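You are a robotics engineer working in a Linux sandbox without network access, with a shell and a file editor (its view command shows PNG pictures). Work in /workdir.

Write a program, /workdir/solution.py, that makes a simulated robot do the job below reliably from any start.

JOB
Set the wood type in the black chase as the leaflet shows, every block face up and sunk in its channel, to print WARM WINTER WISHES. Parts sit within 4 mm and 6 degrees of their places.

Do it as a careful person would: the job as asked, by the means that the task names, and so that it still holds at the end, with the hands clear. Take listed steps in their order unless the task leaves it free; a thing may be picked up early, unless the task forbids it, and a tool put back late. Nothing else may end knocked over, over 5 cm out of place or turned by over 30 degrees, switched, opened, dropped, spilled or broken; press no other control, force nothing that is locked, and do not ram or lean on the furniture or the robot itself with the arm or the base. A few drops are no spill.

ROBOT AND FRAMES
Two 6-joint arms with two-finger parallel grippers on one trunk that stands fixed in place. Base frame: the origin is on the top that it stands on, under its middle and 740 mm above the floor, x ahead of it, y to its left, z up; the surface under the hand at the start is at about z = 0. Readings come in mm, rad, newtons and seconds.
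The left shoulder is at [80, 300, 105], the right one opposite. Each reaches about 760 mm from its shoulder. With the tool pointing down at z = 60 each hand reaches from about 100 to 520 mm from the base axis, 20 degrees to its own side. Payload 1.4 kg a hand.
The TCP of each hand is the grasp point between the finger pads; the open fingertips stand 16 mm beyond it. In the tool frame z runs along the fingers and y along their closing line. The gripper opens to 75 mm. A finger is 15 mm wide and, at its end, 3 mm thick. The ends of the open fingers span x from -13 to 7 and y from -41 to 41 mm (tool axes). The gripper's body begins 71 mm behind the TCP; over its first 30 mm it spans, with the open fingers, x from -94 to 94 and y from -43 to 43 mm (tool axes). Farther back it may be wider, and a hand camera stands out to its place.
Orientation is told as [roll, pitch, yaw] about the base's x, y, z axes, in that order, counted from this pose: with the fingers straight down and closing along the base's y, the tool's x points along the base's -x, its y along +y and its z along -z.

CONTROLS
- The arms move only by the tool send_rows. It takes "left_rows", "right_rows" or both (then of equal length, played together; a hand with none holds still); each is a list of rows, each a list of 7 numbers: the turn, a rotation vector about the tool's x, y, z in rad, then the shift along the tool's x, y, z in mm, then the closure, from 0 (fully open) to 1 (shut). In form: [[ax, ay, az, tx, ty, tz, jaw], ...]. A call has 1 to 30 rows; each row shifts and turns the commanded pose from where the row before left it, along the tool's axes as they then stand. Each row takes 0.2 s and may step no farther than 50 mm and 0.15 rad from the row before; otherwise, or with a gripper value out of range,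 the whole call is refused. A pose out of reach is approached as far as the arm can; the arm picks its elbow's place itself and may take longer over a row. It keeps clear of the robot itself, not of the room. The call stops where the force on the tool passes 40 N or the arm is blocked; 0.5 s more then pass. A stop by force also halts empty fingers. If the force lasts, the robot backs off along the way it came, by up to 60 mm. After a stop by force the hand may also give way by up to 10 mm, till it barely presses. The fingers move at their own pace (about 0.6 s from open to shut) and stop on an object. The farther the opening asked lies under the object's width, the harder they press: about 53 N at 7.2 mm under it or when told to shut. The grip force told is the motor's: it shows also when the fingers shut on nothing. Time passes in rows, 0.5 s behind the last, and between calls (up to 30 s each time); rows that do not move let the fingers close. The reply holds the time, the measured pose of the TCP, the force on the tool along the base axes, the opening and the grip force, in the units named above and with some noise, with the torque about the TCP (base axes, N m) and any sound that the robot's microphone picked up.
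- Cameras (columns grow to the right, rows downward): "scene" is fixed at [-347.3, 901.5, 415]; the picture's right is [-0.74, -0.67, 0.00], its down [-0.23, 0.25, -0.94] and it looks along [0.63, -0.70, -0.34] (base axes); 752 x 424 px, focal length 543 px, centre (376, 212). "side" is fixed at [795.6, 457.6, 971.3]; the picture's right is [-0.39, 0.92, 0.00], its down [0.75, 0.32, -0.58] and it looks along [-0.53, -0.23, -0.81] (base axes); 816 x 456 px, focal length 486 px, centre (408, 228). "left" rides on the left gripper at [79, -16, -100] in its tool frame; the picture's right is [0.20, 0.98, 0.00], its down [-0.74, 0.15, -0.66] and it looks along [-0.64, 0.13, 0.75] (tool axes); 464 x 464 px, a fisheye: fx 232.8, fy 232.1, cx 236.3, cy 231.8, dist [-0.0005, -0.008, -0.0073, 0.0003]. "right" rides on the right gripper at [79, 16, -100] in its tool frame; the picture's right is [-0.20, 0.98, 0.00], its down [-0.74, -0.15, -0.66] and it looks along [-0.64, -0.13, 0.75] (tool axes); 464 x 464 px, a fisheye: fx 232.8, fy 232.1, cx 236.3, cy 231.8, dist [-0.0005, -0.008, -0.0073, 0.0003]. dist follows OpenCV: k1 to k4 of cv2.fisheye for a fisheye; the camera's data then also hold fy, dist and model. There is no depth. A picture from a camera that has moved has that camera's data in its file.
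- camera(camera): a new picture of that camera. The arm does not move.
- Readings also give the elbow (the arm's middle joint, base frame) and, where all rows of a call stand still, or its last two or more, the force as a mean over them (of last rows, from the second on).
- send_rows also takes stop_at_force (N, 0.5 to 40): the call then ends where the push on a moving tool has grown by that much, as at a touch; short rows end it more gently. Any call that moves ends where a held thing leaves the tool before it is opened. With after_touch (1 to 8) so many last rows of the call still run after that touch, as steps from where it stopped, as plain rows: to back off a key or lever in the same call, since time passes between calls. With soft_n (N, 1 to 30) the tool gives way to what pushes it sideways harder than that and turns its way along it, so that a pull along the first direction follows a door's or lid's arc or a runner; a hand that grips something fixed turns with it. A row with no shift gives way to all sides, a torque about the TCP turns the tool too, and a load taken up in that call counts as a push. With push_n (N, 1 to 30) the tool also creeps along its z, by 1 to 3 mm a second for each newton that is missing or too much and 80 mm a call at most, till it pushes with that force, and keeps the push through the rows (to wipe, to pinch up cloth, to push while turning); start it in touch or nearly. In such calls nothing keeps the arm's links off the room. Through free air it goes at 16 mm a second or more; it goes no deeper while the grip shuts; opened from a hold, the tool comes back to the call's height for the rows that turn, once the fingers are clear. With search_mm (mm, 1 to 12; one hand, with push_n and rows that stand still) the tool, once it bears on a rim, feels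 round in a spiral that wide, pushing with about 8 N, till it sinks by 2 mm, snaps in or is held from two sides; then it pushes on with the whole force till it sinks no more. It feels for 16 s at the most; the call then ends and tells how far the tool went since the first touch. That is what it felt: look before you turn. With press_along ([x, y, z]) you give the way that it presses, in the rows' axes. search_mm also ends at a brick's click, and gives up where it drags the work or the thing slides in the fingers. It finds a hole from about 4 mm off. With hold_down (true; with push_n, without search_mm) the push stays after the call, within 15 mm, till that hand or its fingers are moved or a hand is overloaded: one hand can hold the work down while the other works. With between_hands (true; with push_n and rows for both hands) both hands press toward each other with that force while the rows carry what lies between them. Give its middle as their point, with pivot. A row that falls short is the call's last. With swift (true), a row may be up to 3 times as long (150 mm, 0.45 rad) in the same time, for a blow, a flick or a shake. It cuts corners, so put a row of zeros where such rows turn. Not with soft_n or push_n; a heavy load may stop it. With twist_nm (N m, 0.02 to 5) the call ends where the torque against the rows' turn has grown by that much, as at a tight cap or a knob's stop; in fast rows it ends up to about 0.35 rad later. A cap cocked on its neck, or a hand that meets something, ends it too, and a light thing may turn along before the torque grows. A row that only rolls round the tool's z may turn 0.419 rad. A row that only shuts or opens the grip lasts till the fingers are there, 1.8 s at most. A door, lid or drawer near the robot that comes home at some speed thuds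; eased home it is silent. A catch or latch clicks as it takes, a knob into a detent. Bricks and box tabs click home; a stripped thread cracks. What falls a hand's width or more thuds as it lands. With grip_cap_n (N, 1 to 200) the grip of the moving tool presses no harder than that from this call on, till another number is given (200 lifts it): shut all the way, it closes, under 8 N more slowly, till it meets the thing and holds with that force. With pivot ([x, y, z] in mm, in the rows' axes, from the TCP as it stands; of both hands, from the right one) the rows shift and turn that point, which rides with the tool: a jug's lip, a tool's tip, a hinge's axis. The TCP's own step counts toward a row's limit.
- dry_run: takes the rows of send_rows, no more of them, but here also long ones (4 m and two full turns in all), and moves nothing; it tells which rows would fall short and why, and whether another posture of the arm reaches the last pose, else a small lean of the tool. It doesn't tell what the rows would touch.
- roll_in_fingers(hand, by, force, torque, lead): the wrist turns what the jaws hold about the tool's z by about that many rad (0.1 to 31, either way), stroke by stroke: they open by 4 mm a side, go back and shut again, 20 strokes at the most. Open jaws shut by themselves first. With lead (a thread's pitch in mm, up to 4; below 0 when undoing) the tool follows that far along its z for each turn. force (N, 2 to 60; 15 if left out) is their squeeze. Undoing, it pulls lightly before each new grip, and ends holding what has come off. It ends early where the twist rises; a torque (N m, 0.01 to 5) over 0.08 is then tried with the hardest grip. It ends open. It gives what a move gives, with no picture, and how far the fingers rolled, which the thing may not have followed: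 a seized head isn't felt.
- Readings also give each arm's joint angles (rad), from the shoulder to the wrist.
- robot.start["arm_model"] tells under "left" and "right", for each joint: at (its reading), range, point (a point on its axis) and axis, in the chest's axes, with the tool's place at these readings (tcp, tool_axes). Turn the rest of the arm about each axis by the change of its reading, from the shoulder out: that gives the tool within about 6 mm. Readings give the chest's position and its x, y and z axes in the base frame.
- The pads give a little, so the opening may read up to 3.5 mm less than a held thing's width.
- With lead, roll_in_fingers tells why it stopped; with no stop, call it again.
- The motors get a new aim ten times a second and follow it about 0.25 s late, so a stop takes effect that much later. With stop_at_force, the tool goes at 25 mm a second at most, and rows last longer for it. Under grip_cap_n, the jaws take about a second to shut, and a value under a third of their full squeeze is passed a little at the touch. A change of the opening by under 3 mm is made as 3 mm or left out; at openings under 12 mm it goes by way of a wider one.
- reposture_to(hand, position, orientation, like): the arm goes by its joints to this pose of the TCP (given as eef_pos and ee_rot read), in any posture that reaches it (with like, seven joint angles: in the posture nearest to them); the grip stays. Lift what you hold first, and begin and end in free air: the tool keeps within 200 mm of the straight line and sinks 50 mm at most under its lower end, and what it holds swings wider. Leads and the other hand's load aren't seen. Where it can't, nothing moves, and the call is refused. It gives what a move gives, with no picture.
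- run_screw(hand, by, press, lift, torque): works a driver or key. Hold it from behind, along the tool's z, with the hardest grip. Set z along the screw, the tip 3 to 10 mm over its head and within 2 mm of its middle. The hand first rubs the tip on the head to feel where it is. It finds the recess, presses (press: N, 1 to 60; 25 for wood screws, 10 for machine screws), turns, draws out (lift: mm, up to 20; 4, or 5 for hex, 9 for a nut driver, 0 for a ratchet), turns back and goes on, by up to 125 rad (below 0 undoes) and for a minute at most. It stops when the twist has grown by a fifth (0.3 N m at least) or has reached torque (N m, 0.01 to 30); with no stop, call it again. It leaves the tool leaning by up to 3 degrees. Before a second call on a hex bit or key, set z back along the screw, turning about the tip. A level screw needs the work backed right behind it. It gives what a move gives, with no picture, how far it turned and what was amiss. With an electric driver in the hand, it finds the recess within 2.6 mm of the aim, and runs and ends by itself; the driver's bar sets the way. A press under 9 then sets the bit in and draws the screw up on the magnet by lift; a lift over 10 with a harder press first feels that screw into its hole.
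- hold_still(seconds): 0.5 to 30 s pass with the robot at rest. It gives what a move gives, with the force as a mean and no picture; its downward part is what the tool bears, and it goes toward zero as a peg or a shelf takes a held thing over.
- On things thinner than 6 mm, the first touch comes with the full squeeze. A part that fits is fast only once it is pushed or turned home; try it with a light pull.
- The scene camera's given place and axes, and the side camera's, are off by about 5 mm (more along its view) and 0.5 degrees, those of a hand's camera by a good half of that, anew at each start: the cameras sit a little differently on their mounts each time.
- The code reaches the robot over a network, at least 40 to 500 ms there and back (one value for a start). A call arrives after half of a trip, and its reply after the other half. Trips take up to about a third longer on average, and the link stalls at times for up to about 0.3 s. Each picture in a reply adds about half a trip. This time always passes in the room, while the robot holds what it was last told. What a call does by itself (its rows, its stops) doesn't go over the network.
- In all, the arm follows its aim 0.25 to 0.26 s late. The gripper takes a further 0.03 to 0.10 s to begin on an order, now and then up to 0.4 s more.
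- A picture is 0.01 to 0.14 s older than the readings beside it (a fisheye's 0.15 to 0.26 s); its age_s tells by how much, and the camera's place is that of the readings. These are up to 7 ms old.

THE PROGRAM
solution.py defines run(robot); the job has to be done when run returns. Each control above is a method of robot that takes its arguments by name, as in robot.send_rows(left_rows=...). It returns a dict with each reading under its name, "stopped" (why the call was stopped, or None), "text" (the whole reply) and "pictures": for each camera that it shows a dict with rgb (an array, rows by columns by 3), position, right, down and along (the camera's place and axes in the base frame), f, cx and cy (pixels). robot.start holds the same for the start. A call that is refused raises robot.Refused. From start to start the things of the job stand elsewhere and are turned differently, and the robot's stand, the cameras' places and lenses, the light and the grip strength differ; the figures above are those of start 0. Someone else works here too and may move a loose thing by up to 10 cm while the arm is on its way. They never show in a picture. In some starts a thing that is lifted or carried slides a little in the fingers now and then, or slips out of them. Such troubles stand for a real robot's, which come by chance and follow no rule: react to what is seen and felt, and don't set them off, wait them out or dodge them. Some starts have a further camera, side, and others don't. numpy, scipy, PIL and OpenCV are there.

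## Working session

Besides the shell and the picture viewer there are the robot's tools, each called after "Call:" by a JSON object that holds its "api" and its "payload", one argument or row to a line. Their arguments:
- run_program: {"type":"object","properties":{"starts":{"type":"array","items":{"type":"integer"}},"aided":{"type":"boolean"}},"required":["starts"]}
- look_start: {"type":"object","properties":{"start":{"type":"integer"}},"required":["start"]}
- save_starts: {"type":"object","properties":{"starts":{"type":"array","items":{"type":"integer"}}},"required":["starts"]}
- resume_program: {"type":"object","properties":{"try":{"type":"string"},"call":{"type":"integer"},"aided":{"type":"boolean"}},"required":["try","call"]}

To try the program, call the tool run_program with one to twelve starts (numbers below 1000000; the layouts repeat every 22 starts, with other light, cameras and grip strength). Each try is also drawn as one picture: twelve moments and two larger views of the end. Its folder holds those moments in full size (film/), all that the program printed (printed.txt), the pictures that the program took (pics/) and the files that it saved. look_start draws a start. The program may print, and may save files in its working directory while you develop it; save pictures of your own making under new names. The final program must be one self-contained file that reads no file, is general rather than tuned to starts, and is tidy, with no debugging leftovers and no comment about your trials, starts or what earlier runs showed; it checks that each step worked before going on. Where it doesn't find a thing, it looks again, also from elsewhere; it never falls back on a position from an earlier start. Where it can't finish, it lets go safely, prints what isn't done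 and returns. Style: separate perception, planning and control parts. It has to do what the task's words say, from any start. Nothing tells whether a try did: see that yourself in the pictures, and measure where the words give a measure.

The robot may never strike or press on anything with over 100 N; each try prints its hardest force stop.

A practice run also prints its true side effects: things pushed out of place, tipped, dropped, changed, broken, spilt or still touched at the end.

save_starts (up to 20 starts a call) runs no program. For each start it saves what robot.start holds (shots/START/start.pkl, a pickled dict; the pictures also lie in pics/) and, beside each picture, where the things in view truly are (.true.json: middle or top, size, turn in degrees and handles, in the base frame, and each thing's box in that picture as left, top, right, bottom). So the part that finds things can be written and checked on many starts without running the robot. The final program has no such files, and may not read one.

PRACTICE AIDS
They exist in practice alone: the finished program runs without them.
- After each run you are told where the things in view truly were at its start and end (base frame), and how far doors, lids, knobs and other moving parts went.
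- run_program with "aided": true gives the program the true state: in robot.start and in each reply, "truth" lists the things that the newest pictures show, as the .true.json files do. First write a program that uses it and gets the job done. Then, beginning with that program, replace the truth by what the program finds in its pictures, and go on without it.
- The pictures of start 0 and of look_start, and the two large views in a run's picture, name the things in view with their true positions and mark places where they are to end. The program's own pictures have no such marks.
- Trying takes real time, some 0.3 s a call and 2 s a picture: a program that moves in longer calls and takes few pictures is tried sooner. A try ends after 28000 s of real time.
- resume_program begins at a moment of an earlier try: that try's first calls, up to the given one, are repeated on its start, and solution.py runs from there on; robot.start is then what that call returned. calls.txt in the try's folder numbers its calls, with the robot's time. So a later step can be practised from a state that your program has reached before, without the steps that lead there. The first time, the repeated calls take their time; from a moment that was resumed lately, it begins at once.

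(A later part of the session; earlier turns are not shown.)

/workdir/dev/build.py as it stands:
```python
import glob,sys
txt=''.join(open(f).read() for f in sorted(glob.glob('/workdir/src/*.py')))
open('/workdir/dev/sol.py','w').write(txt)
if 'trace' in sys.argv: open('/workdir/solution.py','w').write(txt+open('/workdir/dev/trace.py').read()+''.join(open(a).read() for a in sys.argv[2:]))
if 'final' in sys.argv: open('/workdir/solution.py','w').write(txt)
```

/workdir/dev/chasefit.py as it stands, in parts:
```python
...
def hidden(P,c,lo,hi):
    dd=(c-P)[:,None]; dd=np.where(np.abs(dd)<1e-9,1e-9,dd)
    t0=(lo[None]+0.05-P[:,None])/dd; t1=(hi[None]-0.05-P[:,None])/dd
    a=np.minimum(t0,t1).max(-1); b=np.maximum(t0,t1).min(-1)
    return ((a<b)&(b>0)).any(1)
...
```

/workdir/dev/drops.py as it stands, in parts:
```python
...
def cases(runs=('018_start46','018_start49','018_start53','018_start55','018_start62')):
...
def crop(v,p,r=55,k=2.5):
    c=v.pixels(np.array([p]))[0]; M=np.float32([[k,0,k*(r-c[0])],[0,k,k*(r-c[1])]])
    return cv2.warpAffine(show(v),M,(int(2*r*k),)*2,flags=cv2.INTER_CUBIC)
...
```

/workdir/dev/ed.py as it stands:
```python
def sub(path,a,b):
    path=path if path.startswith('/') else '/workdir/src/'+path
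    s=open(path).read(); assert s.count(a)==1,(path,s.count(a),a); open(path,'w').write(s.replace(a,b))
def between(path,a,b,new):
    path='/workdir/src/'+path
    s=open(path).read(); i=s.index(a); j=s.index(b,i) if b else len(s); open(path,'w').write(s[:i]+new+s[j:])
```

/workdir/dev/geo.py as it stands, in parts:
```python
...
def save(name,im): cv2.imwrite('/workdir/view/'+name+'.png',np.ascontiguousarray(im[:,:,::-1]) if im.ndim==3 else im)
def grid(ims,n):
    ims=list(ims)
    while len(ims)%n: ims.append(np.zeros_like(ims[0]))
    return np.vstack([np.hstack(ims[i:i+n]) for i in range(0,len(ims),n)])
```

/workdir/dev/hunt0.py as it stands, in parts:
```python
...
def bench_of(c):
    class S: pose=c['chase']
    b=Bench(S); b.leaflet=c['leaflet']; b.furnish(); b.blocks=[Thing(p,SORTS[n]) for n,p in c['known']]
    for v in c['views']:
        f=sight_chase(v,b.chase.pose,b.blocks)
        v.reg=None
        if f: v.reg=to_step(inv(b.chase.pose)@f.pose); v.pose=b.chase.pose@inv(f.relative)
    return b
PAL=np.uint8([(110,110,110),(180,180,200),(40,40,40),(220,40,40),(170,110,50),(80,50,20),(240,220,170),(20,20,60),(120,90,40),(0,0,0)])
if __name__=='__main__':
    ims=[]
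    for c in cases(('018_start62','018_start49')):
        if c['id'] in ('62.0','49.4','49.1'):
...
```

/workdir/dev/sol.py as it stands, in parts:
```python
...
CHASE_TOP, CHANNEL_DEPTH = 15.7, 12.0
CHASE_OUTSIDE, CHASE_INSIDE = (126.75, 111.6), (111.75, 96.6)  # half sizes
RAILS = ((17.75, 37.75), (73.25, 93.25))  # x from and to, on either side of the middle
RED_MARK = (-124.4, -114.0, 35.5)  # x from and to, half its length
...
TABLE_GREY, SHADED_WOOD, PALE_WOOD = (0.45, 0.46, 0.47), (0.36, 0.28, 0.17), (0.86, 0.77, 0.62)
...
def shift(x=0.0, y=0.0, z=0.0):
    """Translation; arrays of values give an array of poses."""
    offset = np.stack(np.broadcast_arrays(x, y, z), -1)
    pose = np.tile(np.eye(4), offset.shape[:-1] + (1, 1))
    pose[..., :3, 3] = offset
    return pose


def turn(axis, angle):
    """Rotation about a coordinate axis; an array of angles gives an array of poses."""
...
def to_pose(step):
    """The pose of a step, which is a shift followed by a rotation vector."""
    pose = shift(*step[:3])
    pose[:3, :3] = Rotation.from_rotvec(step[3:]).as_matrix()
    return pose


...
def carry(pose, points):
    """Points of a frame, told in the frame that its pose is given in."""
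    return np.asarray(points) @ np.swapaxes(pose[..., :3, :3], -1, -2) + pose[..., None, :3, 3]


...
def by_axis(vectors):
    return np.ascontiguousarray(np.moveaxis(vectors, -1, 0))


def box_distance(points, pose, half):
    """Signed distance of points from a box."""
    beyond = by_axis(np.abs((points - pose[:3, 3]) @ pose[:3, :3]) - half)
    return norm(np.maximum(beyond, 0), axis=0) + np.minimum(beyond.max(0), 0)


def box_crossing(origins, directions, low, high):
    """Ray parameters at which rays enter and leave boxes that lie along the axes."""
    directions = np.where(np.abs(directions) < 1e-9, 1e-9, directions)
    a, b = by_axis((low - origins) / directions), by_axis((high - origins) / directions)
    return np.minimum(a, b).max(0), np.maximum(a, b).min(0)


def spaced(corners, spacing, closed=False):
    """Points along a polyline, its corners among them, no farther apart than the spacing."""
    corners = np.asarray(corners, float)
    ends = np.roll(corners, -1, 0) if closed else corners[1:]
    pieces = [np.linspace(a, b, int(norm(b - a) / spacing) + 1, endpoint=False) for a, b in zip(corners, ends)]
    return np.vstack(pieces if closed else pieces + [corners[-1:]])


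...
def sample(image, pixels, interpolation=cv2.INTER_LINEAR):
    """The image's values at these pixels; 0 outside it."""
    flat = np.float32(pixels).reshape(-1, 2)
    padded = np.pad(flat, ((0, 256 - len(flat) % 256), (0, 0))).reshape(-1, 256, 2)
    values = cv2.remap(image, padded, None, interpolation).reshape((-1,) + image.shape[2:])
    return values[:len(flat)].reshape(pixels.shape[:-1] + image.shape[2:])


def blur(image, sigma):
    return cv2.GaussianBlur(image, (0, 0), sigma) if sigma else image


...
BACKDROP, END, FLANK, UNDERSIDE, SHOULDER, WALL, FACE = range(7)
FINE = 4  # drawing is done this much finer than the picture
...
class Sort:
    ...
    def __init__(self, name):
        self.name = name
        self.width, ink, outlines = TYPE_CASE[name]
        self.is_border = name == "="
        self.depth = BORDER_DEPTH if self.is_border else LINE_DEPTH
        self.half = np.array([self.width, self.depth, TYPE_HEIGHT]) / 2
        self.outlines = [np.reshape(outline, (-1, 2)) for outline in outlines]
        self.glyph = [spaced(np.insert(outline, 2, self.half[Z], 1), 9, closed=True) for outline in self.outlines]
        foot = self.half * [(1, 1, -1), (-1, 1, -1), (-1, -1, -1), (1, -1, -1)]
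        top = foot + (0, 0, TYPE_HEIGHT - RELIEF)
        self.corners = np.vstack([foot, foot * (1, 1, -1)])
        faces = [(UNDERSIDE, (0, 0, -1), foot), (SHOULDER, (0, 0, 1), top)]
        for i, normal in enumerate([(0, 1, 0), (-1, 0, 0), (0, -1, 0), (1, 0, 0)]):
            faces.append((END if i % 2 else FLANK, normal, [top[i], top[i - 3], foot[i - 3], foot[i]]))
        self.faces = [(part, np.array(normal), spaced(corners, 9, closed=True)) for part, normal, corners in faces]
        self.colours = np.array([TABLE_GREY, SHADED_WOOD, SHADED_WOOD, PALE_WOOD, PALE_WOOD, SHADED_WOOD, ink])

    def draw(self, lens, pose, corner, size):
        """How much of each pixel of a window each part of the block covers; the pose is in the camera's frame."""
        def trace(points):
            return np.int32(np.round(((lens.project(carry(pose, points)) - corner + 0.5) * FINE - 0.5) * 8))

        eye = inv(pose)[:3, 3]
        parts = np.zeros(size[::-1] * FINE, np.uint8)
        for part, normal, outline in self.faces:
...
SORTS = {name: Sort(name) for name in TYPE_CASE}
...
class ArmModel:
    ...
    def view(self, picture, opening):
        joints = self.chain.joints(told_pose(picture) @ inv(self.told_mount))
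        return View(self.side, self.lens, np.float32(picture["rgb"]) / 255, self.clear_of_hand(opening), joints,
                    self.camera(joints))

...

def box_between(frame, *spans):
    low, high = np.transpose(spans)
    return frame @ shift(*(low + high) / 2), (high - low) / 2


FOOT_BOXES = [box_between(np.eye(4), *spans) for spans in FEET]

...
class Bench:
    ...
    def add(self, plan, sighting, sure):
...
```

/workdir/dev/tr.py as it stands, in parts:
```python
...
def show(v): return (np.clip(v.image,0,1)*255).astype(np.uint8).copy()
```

```bash
cd /workdir/dev; cat > ../src/g_stray.py <<'EOF'

# ---- Fallen blocks: find what the known things do not explain, and fit a box to that in several pictures ----

TABLE, STEEL, IRON, MARK, RAIL, RAIL_SIDE, WOOD_TOP, WOOD_SIDE, PALE, INK, ANYTHING = range(11)

# How these look beside the table: log brightness, yellowness and redness, each from and to.
LOOKS = np.float32([
    [(-0.5, 0.15), (-0.05, 0.1), (-0.05, 0.05)], [(-1.3, 0.55), (-0.05, 0.12), (-0.05, 0.05)],
    [(-2.0, -0.25), (-0.05, 0.12), (-0.05, 0.05)], [(-0.7, 0.2), (0.5, 1.3), (0.2, 0.7)],
    [(-0.3, 0.12), (0.52, 0.75), (-0.1, 0.0)], [(-2.0, -0.7), (0.3, 0.9), (-0.1, 0.05)],
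    [(0.15, 0.7), (0.42, 0.7), (-0.1, 0.0)], [(-1.0, -0.15), (0.48, 0.8), (-0.12, 0.0)],
    [(0.05, 0.6), (0.22, 0.42), (-0.1, 0.0)], [(-2.2, -0.25), (-0.3, 0.25), (-0.5, 0.05)],
    [(-9, 9), (-9, 9), (-9, 9)]])
LOOK_AXES = np.float32([[1 / 3, 1, 0.5], [1 / 3, 0, -1], [1 / 3, -1, 0.5]])
LOOK_SPREAD = np.float32([0.25, 0.22, 0.15])
PLAIN_LIGHT = {TABLE: 0.0, RAIL: -0.03, PALE: 0.33}

QUARTER_TURNS = np.array([to_pose(np.r_[0, 0, 0, vector]) for vector in Rotation.create_group("O").as_rotvec()]).round()


def box_between(frame, *spans):
    low, high = np.transpose(spans)
    return frame @ shift(*(low + high) / 2), (high - low) / 2


def chase_solids(chase):
    """The parts of the chase: look, pose and half sizes."""
    (length, breadth), (inner, end), depth = CHASE_OUTSIDE, CHASE_INSIDE, (-CHASE_TOP, 0)
    parts = [(MARK, RED_MARK[:2], (-RED_MARK[2], RED_MARK[2]), (-1, 0.2)),
             (STEEL, (-inner, inner), (-end, end), (-CHASE_TOP, -CHANNEL_DEPTH))]
    for sign in (1, -1):
        parts += [(IRON, sorted((sign * inner, sign * length)), (-breadth, breadth), depth)]
        parts += [(RAIL, sorted((sign * low, sign * high)), (-end, end), depth) for low, high in RAILS]
        parts += [(IRON, (-inner, inner), sorted((sign * end, sign * breadth)), depth)]
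        parts += [(IRON, (x - RAILS[0][0], x + RAILS[0][0]), sorted((sign * half, sign * end)), depth)
                  for step in STEPS for x, half, _ in step if half < end]
    return [(look, *box_between(chase, *spans)) for look, *spans in parts]


def cast_rays(view, solids):
    """Per pixel, the distance and the look of what it should show. The look of a solid may be a block's sort."""
    eye, rays = view.pose[:3, 3], view.lens.rays @ view.pose[:3, :3].T
    distance = eye[Z] / np.maximum(-rays[..., Z], 0.01)
    looks = np.where(distance < 600, TABLE, ANYTHING)
    for look, pose, half in solids:
        toward = pose[:3, 3] - eye
        hit = rays @ toward > (np.sqrt(toward @ toward - half @ half) if norm(toward) > norm(half) else -np.inf)
        origin, directions = -toward @ pose[:3, :3], rays[hit] @ pose[:3, :3]
        enter, leave = box_crossing(origin, directions, -half, half)
        nearest = (0 < enter) & (enter < np.minimum(leave, distance[hit]))
        points = (origin + directions * enter[:, None])[nearest]
        hit[hit], top = nearest, points[:, Z] > half[Z] - 0.01
        distance[hit] = enter[nearest]
        if isinstance(look, Sort):
            looks[hit] = np.where(top, np.where(look.inked(points), INK, PALE), WOOD_SIDE)
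        else:
            looks[hit] = np.where(top | (look != RAIL), look, RAIL_SIDE)
    return distance, looks


class Evidence:
    """How much better than the known things a stray block explains the pixels of a picture.

    The gains are for plain wood that faces up, aslant and sideways, then likewise for a face.
    """

    def __init__(self, view, solids):
        self.view = view
        distance, looks = cast_rays(view, solids)
        self.distance = cv2.dilate(np.float32(distance), np.ones((3, 3)))
        colours = np.log(blur(view.image, 0.5) + 0.03) @ LOOK_AXES
        table = (looks == TABLE) & (view.clear > 0)
        colours -= np.median(colours[table if table.sum() > 500 else view.clear > 0], axis=0)
        light, weight = 0, 0
        for look, plain in PLAIN_LIGHT.items():
            fits = (looks == look) & (np.abs(colours[..., 1] - LOOKS[look, 1].mean()) < 0.15)
            fits = cv2.erode(fits * view.clear, np.ones((3, 3)))
            light, weight = light + fits * np.clip(colours[..., 0] - plain, -0.6, 0.3), weight + fits
        colours[..., 0] -= blur(light, 18) / (blur(weight, 18) + 0.02)
        costs = [np.minimum((((colours - np.clip(colours, *limits.T)) / LOOK_SPREAD) ** 2).sum(-1), 1) for limits in LOOKS]
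        surprise = np.min([np.where(cv2.dilate(np.uint8(looks == look), np.ones((5, 5))), cost, 1)
                           for look, cost in enumerate(costs)], 0)
        up, side, ink = np.minimum(costs[WOOD_TOP], costs[PALE] + 0.3), costs[WOOD_SIDE], np.minimum(costs[INK], costs[MARK])
        plain = [up, np.min([up, side, costs[RAIL]], 0), side]
        faces = [np.minimum(ink, np.minimum(wood, costs[PALE]) + 0.15) for wood in plain]
        self.gains = [blur(np.float32((surprise - cost) * view.clear * (looks != ANYTHING)), 0.8) for cost in plain + faces]

    def lookup(self, points, kinds):
        """The gains at these points, each of its kind; 0 where they are hidden."""
        pixels = self.view.pixels(points)
        shown = norm(points - self.view.pose[:3, 3], axis=-1) < sample(self.distance, pixels) + 4
        pixels[..., 1] += kinds * self.view.lens.size[1]
        return sample(np.vstack(self.gains), pixels) * shown


def stray_seeds(evidence, points):
    """The few of these points at which all pictures show something unexplained."""
    scores = []
    for picture in evidence:
        pixels = picture.view.pixels(points)
        odd = sample(blur(np.maximum(np.max(picture.gains, 0), 0), 5), pixels)
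        scores.append(np.where(sample(picture.view.clear, pixels) > 0.99, odd, 0.12))
    score, seeds = np.exp(np.log(np.add(scores, 0.02)).mean(0)), []
    while score.max(initial=0) > 0.2 and len(seeds) < 3:
        seeds.append(points[score.argmax()])
        score[norm((points - seeds[-1])[:, :2], axis=1) < 35] = 0
    return seeds


def stray_support(evidence, sort, poses, solids):
    """How well the pictures agree with a block at each of these poses, and how well it would lie there; 1 at best."""
    points, normals = carry(poses, sort.skin), sort.skin_normals @ np.swapaxes(poses[:, :3, :3], 1, 2)
    kinds = np.digitize(-normals[..., Z], (-0.85, -0.25)) + 3 * (sort.skin_normals[:, Z] > 0)
    support = 0
    for picture in evidence:
        rays = picture.view.pose[:3, 3] - points
        facing = (rays * normals).sum(-1) / norm(rays, axis=-1)
        front = facing > 0
        facing[front] *= picture.lookup(points[front], kinds[front])
        support = support + (facing * front * sort.skin_shares).sum(1) * 4 / len(evidence)
    edges = carry(poses, sort.edges)
    gap = np.min([edges[..., Z]] + [box_distance(edges, pose, half) for _, pose, half in solids], 0).min(1)
    return support - 0.02 * np.maximum(np.abs(gap) - 1, 0)


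def fit_stray(evidence, sort, seed, solids):
    """The support and the pose of the block of this sort that fits best about a point: many random climbs at once."""
    random = np.random.default_rng(0)
    solids = [solid for solid in solids if box_distance(seed, *solid[1:]) < 2 * sort.half[X] + 15]
    turns = QUARTER_TURNS[np.abs(QUARTER_TURNS[:, X, X]) >= sort.is_border]
    scale = np.r_[sort.half[X] / 15 if sort.is_border else 1, 1, 1, 0.08, np.full(2, 1.2 / max(sort.half[X], 15))]
    poses = (shift(*seed) @ turn(Z, random.uniform(0, 2 * np.pi, 1500)) @ random.choice(turns, 1500)
             @ to_pose(random.normal(size=(1500, 6)) * scale * (6, 4, 4, 2, 2, 2)))
    for spread, keep in zip(np.geomspace(4, 0.3, 24), [60] * 4 + [30] * 4 + [15] * 3 + [2] + [48] * 4 + [12] * 3 + [4] * 5):
        poses = poses[np.argsort(-stray_support(evidence, sort, poses, solids))[:keep]]
        poses = (poses[:, None] @ turns).reshape(-1, 4, 4) if keep == 2 else poses
        steps = random.normal(size=(len(poses), 20, 6)) * scale * spread * (random.random((len(poses), 20, 6)) < 0.6)
        trials = poses[:, None] @ to_pose(steps * (np.arange(20) > 0)[:, None])
        support = stray_support(evidence, sort, trials.reshape(-1, 4, 4), solids).reshape(len(poses), -1)
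        poses = trials[np.arange(len(poses)), support.argmax(1)]
    return support.max(), poses[support.max(1).argmax()]
EOF
cat > /tmp/e3.py <<'EOF'
from ed import *
sub('c_geometry.py','''    """The pose of a step, which is a shift followed by a rotation vector."""
    pose = shift(*step[:3])
    pose[:3, :3] = Rotation.from_rotvec(step[3:]).as_matrix()
''','''    """The pose of a step, which is a shift followed by a rotation vector; an array of steps gives an array of poses."""
    pose = shift(*by_axis(step[..., :3]))
    pose[..., :3, :3] = Rotation.from_rotvec(step[..., 3:].reshape(-1, 3)).as_matrix().reshape(step.shape[:-1] + (3, 3))
''')
between('h_bench.py','def box_between','FOOT_BOXES','')
sub('d_fit.py','''PALE_WOOD, SHADED_WOOD, ink])
''','''PALE_WOOD, SHADED_WOOD, ink])
        self.ink = cv2.fillPoly(np.zeros(np.int32(self.half[1::-1] * 2 * FINE), np.float32),
                                [np.int32((outline + self.half[:2]) * FINE) for outline in self.outlines], 1)
        self.edges = np.vstack([spaced(loop, 20, closed=True) for loop in (self.corners[:4], self.corners[4:])])
        self.skin, self.skin_normals, self.skin_shares = box_skin(self.half - (0, 0, 0.5))

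    def inked(self, points):
        return sample(self.ink, (points + self.half)[:, :2] * FINE) > 0.5
''')
sub('c_geometry.py','''def spaced(''','''def box_skin(half):
    """Points all over a box, the normals there, and the share of the surface that each stands for."""
    counts = np.clip(np.round(half / 3), 4, 20).astype(int)
    rows = []
    for axis, sign in product(range(3), (1, -1)):
        ticks = [[sign] if i == axis else (np.arange(count) + 0.5) * 2 / count - 1 for i, count in enumerate(counts)]
        area = (half / counts).prod() / (half / counts)[axis]
        rows += [(half * point, np.eye(3)[axis] * sign, area) for point in product(*ticks)]
    points, normals, areas = map(np.array, zip(*rows))
    return points, normals, areas / areas.sum()


def spaced(''')
EOF
PYTHONPATH=. python3 /tmp/e3.py; python3 build.py
cat > hunt2.py <<'EOF'
from drops import *
from hunt0 import bench_of
from sol import *
def draw_box(im,v,sort,pose,p,r=55,k=2.5):
    c=v.pixels(np.array([p]))[0]; f=lambda P:np.int32((v.pixels(carry(pose,P))-c+r)*k*8)
    C=sort.corners; eye=inv(pose)@v.pose[:,3]
    for part,n,o in sort.faces:
        if n@(eye[:3]-o[0])>0 and part!=SHOULDER: cv2.polylines(im,[f(o)],True,(0,255,255),1,cv2.LINE_AA,3)
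    if eye[2]>11: cv2.polylines(im,[f(spaced(C[4:]*(.97,.9,1),9,True))],True,(255,0,255),1,cv2.LINE_AA,3)
if __name__=='__main__':
  ims=[]; runs=['018_start'+a for a in sys.argv[2].split(',')]
  for c in cases(runs):
    if len(sys.argv)>3 and c['id'] not in sys.argv[3:]: continue
    b=bench_of(c); t=time.time(); sort=SORTS[c['name']]
    solids=chase_solids(b.chase.pose)+[(k.sort,*k.box) for k in b.blocks]+[(ANYTHING,*x) for x in b.furniture]
    ev=[Evidence(v,solids) for v in c['views']]
    g=np.arange(-56,57,4.); P=np.stack(np.meshgrid(g,g,(10,18,26,38)),-1).reshape(-1,3)+c['place']*(1,1,0)
    seeds=stray_seeds(ev,P); t1=time.time()
    R=[fit_stray(ev,sort,s,solids) for s in seeds]
    tr=c['truth']
    if not R: print(c['id'],c['name'],'NO SEED'); continue
    s,pose=max(R,key=lambda r:r[0])
    print(c['id'],c['on'],c['name'],[round(float(r[0]),2) for r in R],'z %.0f tilt %.0f'%(pose[2,3],np.degrees(np.arccos(pose[2,2]))),tr and ('true',tr['centre'][2],tr['tilt']),'%.0f %.0fs'%(t1-t,time.time()-t1),flush=True)
    for v in c['views']:
        im=crop(v,pose[:3,3],44,2); draw_box(im,v,sort,pose,pose[:3,3],44,2); cv2.putText(im,c['id']+c['name'],(3,14),0,0.5,(255,255,0)); ims.append(im)
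  geo.save(sys.argv[1],geo.grid(ims,8))
EOF
(python3 hunt2.py b 55,62 > o2.txt 2>&1 &); python3 hunt2.py a 46,49 2>&1 | tail -30; sleep 5; cat o2.txt
```

```text
46.0 True = [0.88, 0.87, 0.88] z 24 tilt 89 ('true', 24.0, 90) 2 14s
46.1 False S [0.14, 0.36, 0.36] z 11 tilt 2 None 1 5s
46.2 True A [0.44, 0.44] z 20 tilt 23 ('true', 21.0, 27) 1 4s
46.3 False W [0.36, 0.36] z 12 tilt 1 ('true', 12.0, 0) 1 4s
46.4 True I [0.31] z 15 tilt 3 ('true', 15.0, 0) 1 1s
46.5 False E [0.9] z 13 tilt 178 None 1 1s
46.6 True E [0.51, 0.67] z 20 tilt 148 None 1 2s
46.7 False T [0.82, 0.79] z 13 tilt 178 None 1 4s
49.0 True S [0.66] z 24 tilt 143 None 2 1s
49.1 False E [0.83] z 13 tilt 87 ('true', 13.0, 90) 1 1s
49.2 True A [0.54] z 19 tilt 41 ('true', 21.0, 37) 1 2s
49.3 False W [0.88] z 13 tilt 178 ('true', 12.0, 180) 1 2s
49.4 True R [0.72] z 18 tilt 89 ('true', 18.0, 90) 1 2s
49.5 I NO SEED
49.6 True H [0.36, 0.36] z 14 tilt 0 None 1 3s
49.7 False M [0.32, 0.32] z 12 tilt 5 ('true', 12.0, 0) 1 3s
55.0 True * [0.81, 0.08] z 14 tilt 92 ('true', 15.0, 0) 2 4s
55.1 False N [0.73] z 19 tilt 86 ('true', 17.0, 90) 1 3s
55.2 True H [0.54] z 25 tilt 50 None 1 2s
55.3 False E [0.77] z 18 tilt 87 ('true', 17.0, 90) 1 1s
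55.4 True W [0.63, 0.63] z 20 tilt 89 ('true', 20.0, 90) 1 4s
55.5 False W [0.91] z 13 tilt 178 None 1 2s
55.6 True T [0.61, 0.51] z 27 tilt 7 None 1 3s
55.7 False S [0.75, 0.78] z 18 tilt 82 None 1 2s
62.0 True R [0.33, 0.26, 0.16] z 34 tilt 16 ('true', 38.0, 0) 1 5s
62.1 False T [0.84] z 15 tilt 87 ('true', 14.0, 90) 1 1s
62.2 True W [0.62, 0.62] z 20 tilt 89 ('true', 20.0, 90) 1 5s
62.3 False H [0.36] z 12 tilt 6 None 1 2s
62.4 True S [0.29] z 24 tilt 37 None 1 2s
62.5 False S [0.43, 0.43] z 10 tilt 0 None 1 3s
62.6 True I [0.89, 0.56] z 17 tilt 105 ('true', 18.0, 92) 2 2s
62.7 False E [0.69, 0.38] z 15 tilt 84 None 1 3s
```

View /workdir/view/a.png

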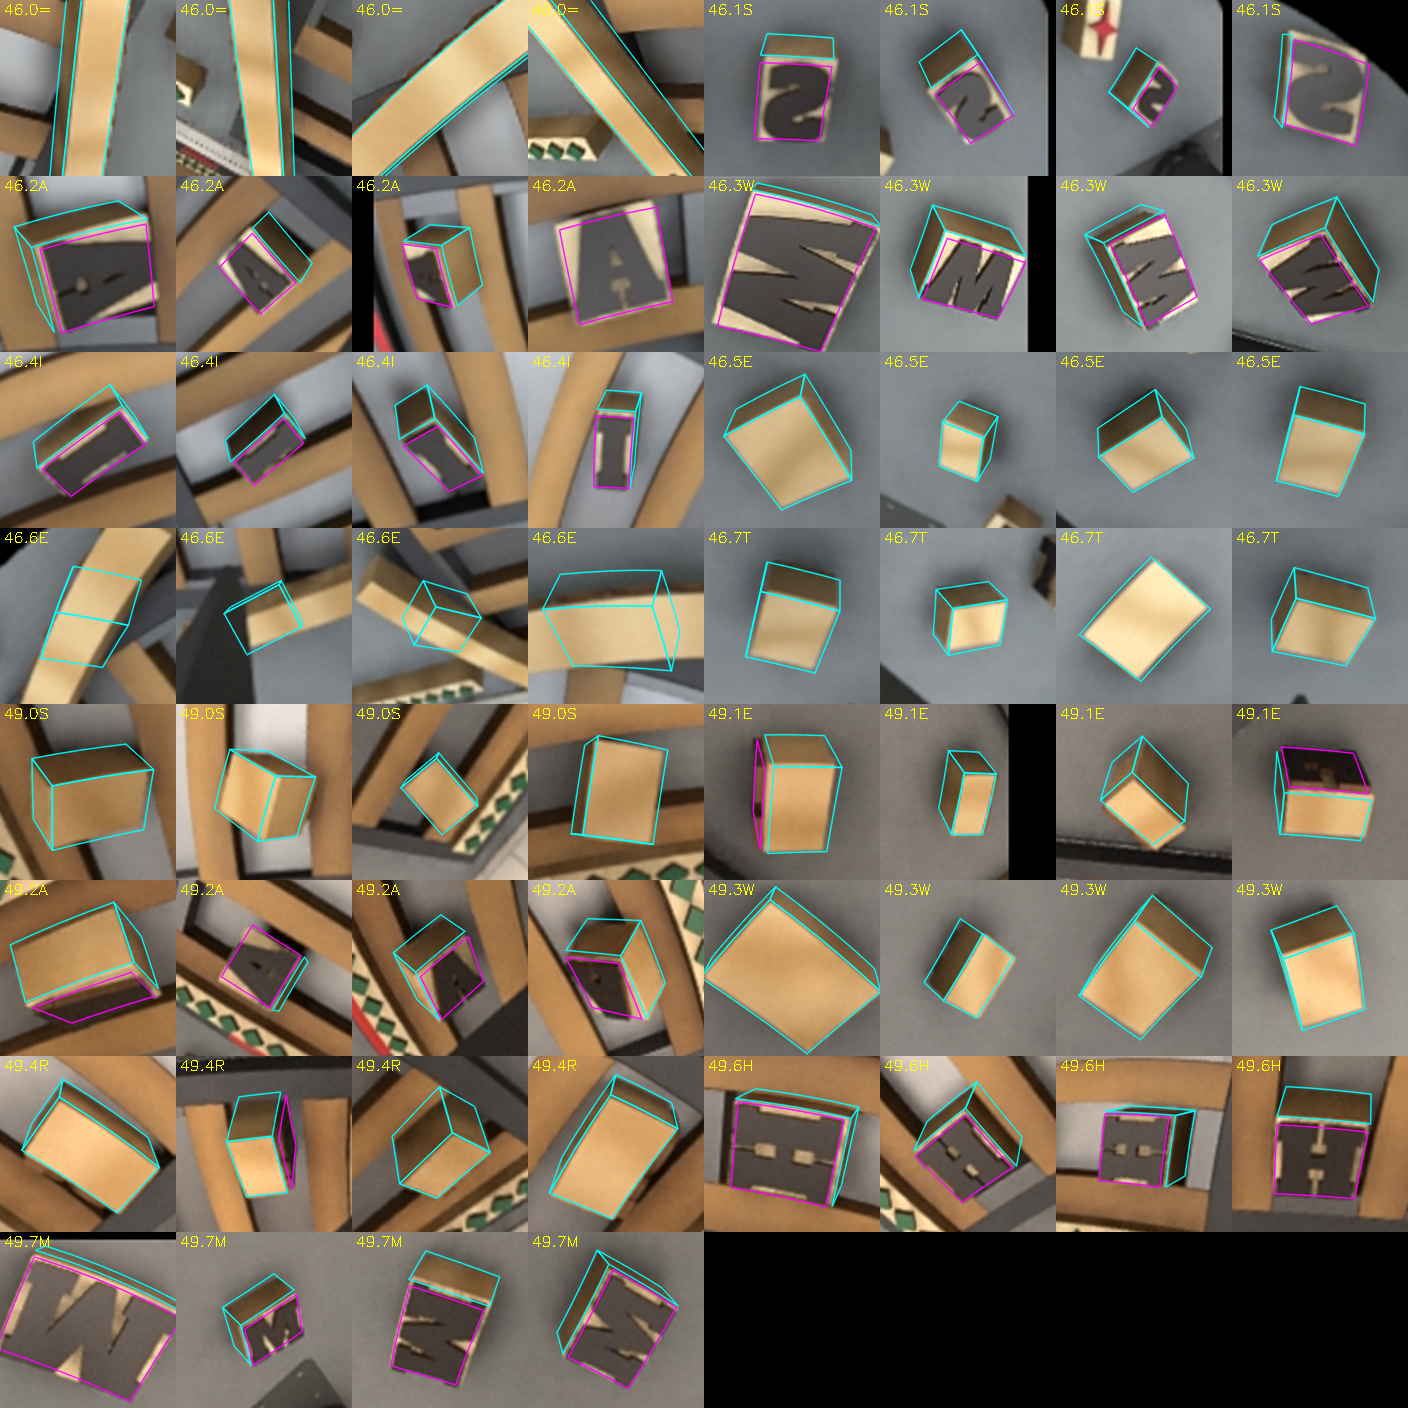

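View /workdir/view/b.png

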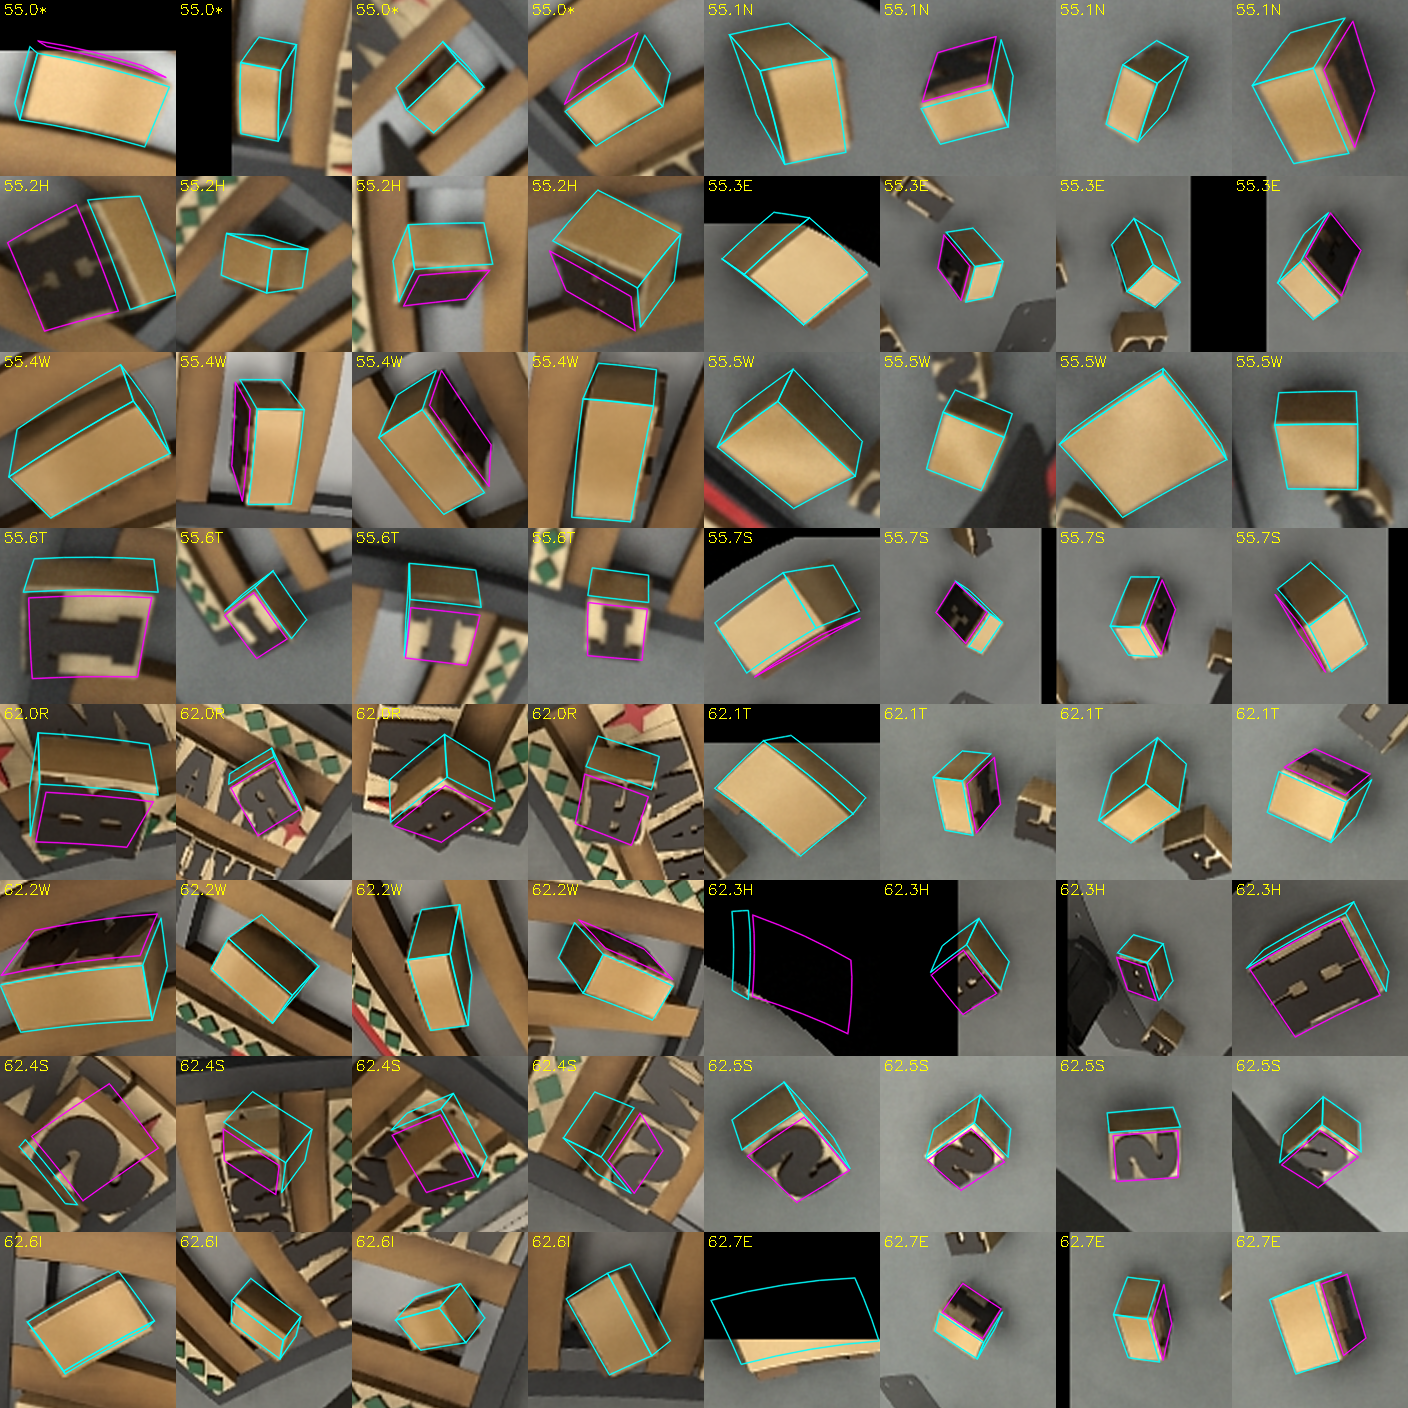

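```bash
cd /workdir/dev; cat > /tmp/e4.py <<'EOF'
from ed import *
between('g_stray.py','''        surprise = np.min(''','''    def lookup''','''        surprise = np.min([cost + 0.4 * np.maximum(cv2.distanceTransform(np.uint8(looks != look), cv2.DIST_L2, 3) - 1, 0)
                           for look, cost in enumerate(costs)], 0).clip(0, 1)
        up, side, ink = np.minimum(costs[WOOD_TOP], costs[PALE] + 0.3), costs[WOOD_SIDE], np.minimum(costs[INK], costs[MARK])
        plain = np.array([up, np.min([up, side, costs[RAIL]], 0), side])
        bare = np.minimum(plain, costs[PALE])
        costs = [*plain, *np.minimum(bare, ink + 0.4), *np.minimum(ink, bare + 0.4)]
        self.gains = np.array([blur(np.float32((surprise - cost) * view.clear * (looks != ANYTHING)), 0.8) for cost in costs])

''')
sub('g_stray.py','then likewise for a face.','then likewise for a shoulder and for ink.')
sub('g_stray.py','np.vstack(self.gains)','self.gains.reshape(-1, self.view.lens.size[0])')
sub('g_stray.py','np.max(picture.gains, 0)','picture.gains.max(0)')
sub('g_stray.py','+ 3 * (sort.skin_normals[:, Z] > 0)','+ 3 * (sort.skin_normals[:, Z] > 0) * (1 + sort.inked(sort.skin))')
sub('g_stray.py','[(-0.5, 0.15), (-0.05, 0.1)','[(-0.35, 0.15), (-0.05, 0.1)')
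sub('g_stray.py','''[15] * 3 + [2] + [48] * 4 + [12] * 3 + [4] * 5''','''[15] * 3 + [3] + [48] * 4 + [12] * 3 + [4] * 5''')
sub('g_stray.py','if keep == 2','if keep == 3')
between('c_geometry.py','def box_skin','def spaced(','''def box_skin(half):
    """Points all over a box, most of all on its top; the normals there, and the share of the surface each stands for."""
    rows = []
    for axis, sign in product(range(3), (1, -1)):
        counts = np.clip(np.round(half / (1.7 if (axis, sign) == (Z, 1) else 3.5)), 3, 30).astype(int)
        ticks = [[sign] if i == axis else (np.arange(count) + 0.5) * 2 / count - 1 for i, count in enumerate(counts)]
        area = np.delete(half / counts, axis).prod()
        rows += [(half * point, np.eye(3)[axis] * sign, area) for point in product(*ticks)]
    points, normals, areas = map(np.array, zip(*rows))
    return points, normals, areas / areas.sum()


''')
EOF
PYTHONPATH=. python3 /tmp/e4.py; python3 build.py; sed -i 's/g=np.arange(-56,57,4.)/g=np.arange(-56,57,4.)*(1.6 if c["id"]=="49.5" else 1)/' hunt2.py
(python3 hunt2.py b 62,53 > o2.txt 2>&1 &); python3 hunt2.py a 46,49,55 2>&1 | tail -30; sleep 5; cat o2.txt
```

```text
46.0 True = [0.9, 0.9, 0.9] z 24 tilt 88 ('true', 24.0, 90) 2 17s
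46.1 False S [0.13, 0.4, 0.4] z 11 tilt 0 None 2 6s
46.2 True A [0.46, 0.46] z 20 tilt 36 ('true', 21.0, 27) 1 5s
46.3 False W [0.38, 0.38, 0.38] z 11 tilt 1 ('true', 12.0, 0) 1 11s
46.4 True I [0.33] z 15 tilt 1 ('true', 15.0, 0) 1 1s
46.5 False E [0.92] z 13 tilt 178 None 1 1s
46.6 True E [0.51, 0.64] z 20 tilt 147 None 1 4s
46.7 False T [0.85, 0.79] z 13 tilt 179 None 1 4s
49.0 True S [0.68] z 24 tilt 145 None 1 1s
49.1 False E [0.83] z 13 tilt 87 ('true', 13.0, 90) 1 2s
49.2 True A [0.54] z 20 tilt 50 ('true', 21.0, 37) 2 2s
49.3 False W [0.91] z 13 tilt 179 ('true', 12.0, 180) 1 2s
49.4 True R [0.74] z 18 tilt 90 ('true', 18.0, 90) 1 1s
49.5 False I [0.72] z 10 tilt 93 None 1 1s
49.6 True H [0.3, 0.3] z 13 tilt 0 None 1 3s
49.7 False M [0.39, 0.39, 0.39] z 13 tilt 1 ('true', 12.0, 0) 1 8s
55.0 True * [0.85, 0.1] z 15 tilt 93 ('true', 15.0, 0) 1 3s
55.1 False N [0.74] z 19 tilt 86 ('true', 17.0, 90) 1 2s
55.2 True H [0.54] z 26 tilt 52 None 1 2s
55.3 False E [0.76] z 18 tilt 89 ('true', 17.0, 90) 1 2s
55.4 True W [0.65, 0.65] z 21 tilt 88 ('true', 20.0, 90) 1 4s
55.5 False W [0.92] z 13 tilt 177 None 1 2s
55.6 True T [0.68, 0.55] z 26 tilt 2 None 1 3s
55.7 False S [0.78, 0.77] z 21 tilt 90 None 1 2s
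62.0 True R [0.35, 0.22, 0.18] z 34 tilt 15 ('true', 38.0, 0) 2 10s
62.1 False T [0.86] z 16 tilt 88 ('true', 14.0, 90) 1 2s
62.2 True W [0.63, 0.63] z 20 tilt 88 ('true', 20.0, 90) 2 6s
62.3 False H [0.43] z 11 tilt 2 None 1 4s
62.4 True S [0.31] z 30 tilt 32 None 2 2s
62.5 False S [0.5] z 10 tilt 0 None 1 2s
62.6 True I [0.92, 0.59] z 18 tilt 85 ('true', 18.0, 92) 1 2s
62.7 False E [0.68, 0.43] z 15 tilt 86 None 1 4s
53.0 True S [0.5] z 22 tilt 38 None 1 1s
53.1 False E [0.84] z 13 tilt 86 None 1 1s
53.2 True R [0.4, 0.4] z 26 tilt 0 ('true', 27.0, 0) 1 5s
53.3 False N [0.41, 0.41] z 11 tilt 2 ('true', 12.0, 0) 1 6s
53.4 True W [0.43, 0.43] z 22 tilt 32 ('true', 22.0, 24) 2 5s
53.5 E NO SEED
53.6 True T [0.61] z 27 tilt 1 None 1 2s
53.7 False W [0.97] z 13 tilt 177 None 1 3s
```

View /workdir/view/b.png

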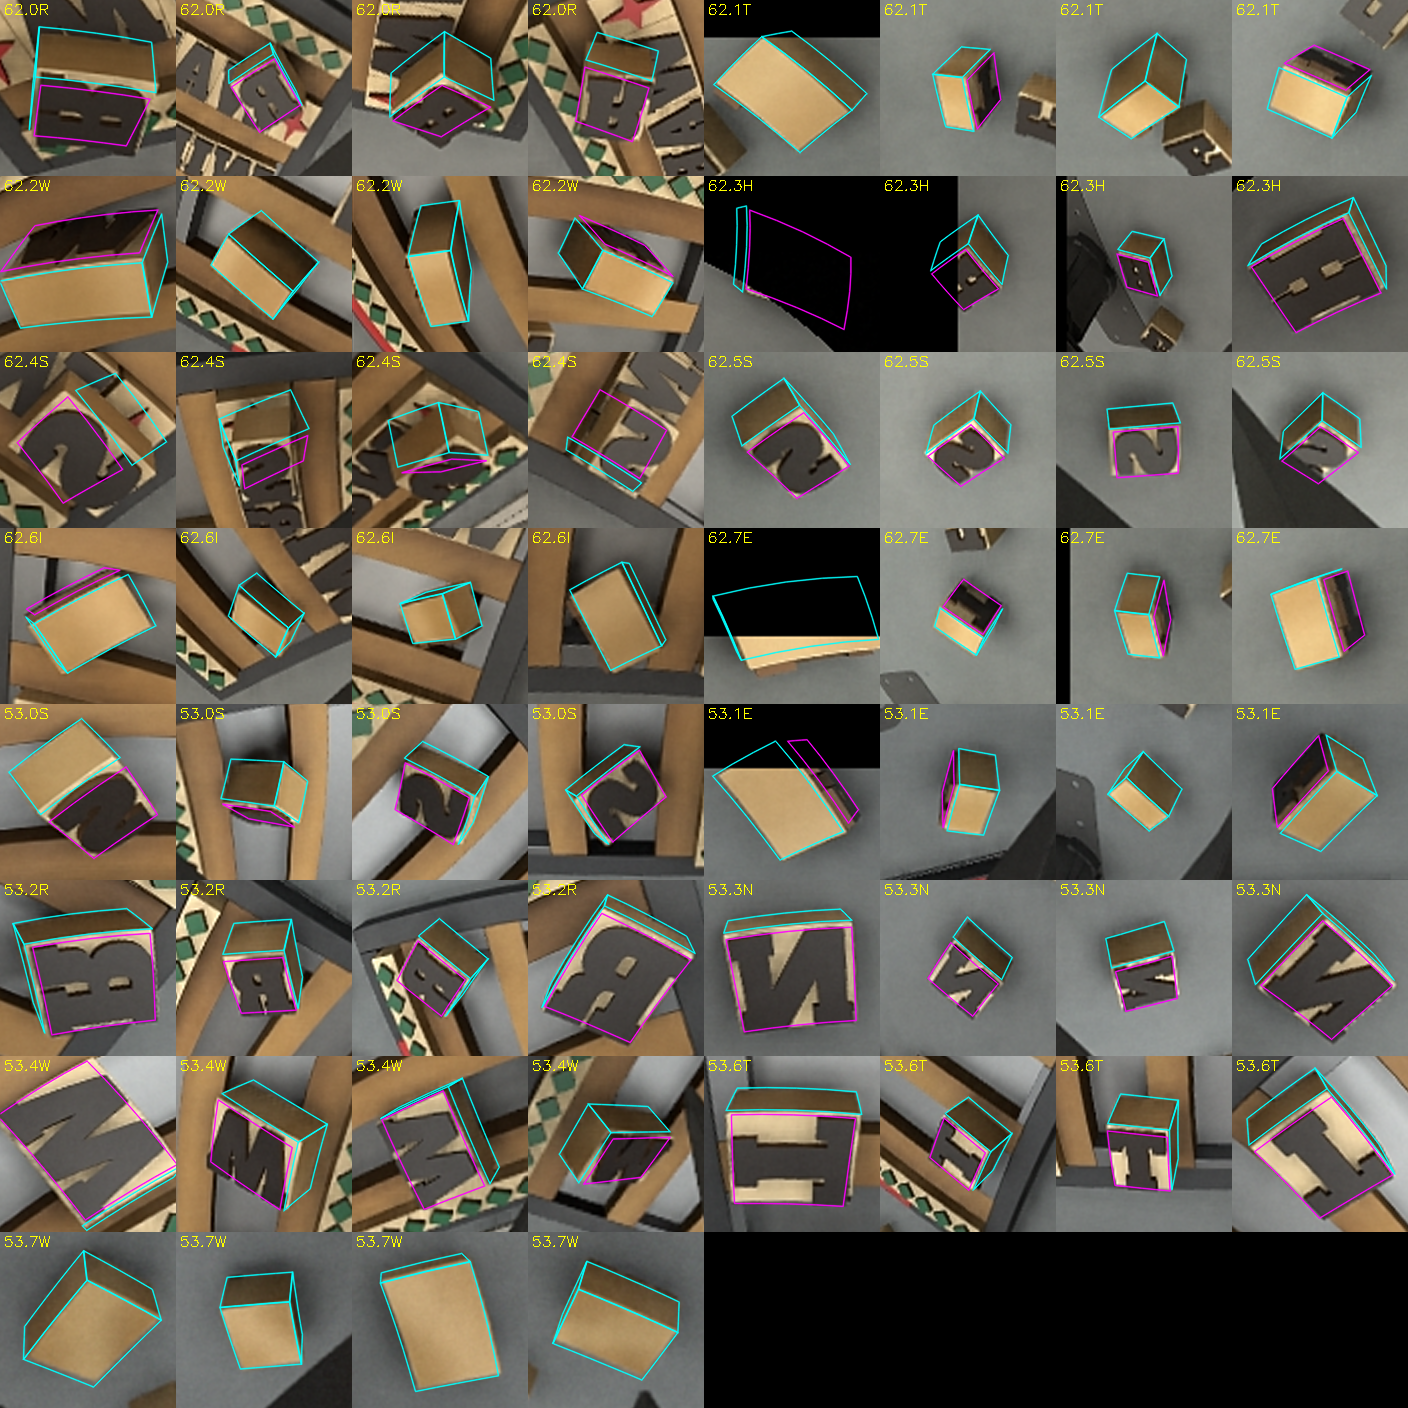

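```bash
cd /workdir/dev; cat > hunt3.py <<'EOF'
from hunt2 import *
ims=[]
for c in cases(['018_start62']):
    if c['id'] not in ('62.0','62.4'): continue
    b=bench_of(c); sort=SORTS[c['name']]
    solids=chase_solids(b.chase.pose)+[(k.sort,*k.box) for k in b.blocks]+[(ANYTHING,*x) for x in b.furniture]
    ev=[Evidence(v,solids) for v in c['views']]; print([v.reg for v in c['views']])
    p=c['place']+(-13,-3,13) if c['id']=='62.0' else c['place']+(0,0,13)
    g=np.arange(-30,31,2.); best=[]
    for a in np.radians(np.arange(0,360,6)):
        P=shift(p[0]+g[:,None],p[1]+g,38.2).reshape(-1,4,4)@turn(Z,a); s=stray_support(ev,sort,P,solids); best.append((round(s.max(),2),round(np.degrees(a)),(P[s.argmax()][:3,3]-p).round().tolist()))
    print(sorted(best)[::-1][:3])
    for e in ev:
        v=e.view; ims.append(crop(v,p,60,1.45)); im=v.image
        v.image=np.dstack([e.gains[8],e.gains[2],e.gains[3]]).clip(0,1); ims.append(crop(v,p,60,1.45)); v.image=im
geo.save('a',geo.grid(ims,8))
EOF
python3 hunt3.py
```

```text
[array([ 1.04, -1.05,  0.22, -0.  ,  0.  , -0.  ]), None, None, None]
[(np.float64(0.28), 330, [16.0, -6.0, 0.0]), (np.float64(0.27), 324, [16.0, -6.0, 0.0]), (np.float64(0.26), 336, [14.0, -6.0, 0.0])]
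[array([ 0.8 , -0.08,  0.27, -0.  ,  0.  , -0.  ]), None, array([ 1.35, -1.48, -1.13,  0.  ,  0.  , -0.  ]), array([ 1.23, -1.1 ,  0.98, -0.  ,  0.  ,  0.  ])]
[(np.float64(0.37), 354, [10.0, 2.0, 0.0]), (np.float64(0.37), 174, [10.0, 2.0, 0.0]), (np.float64(0.35), 180, [10.0, 2.0, 0.0])]
```

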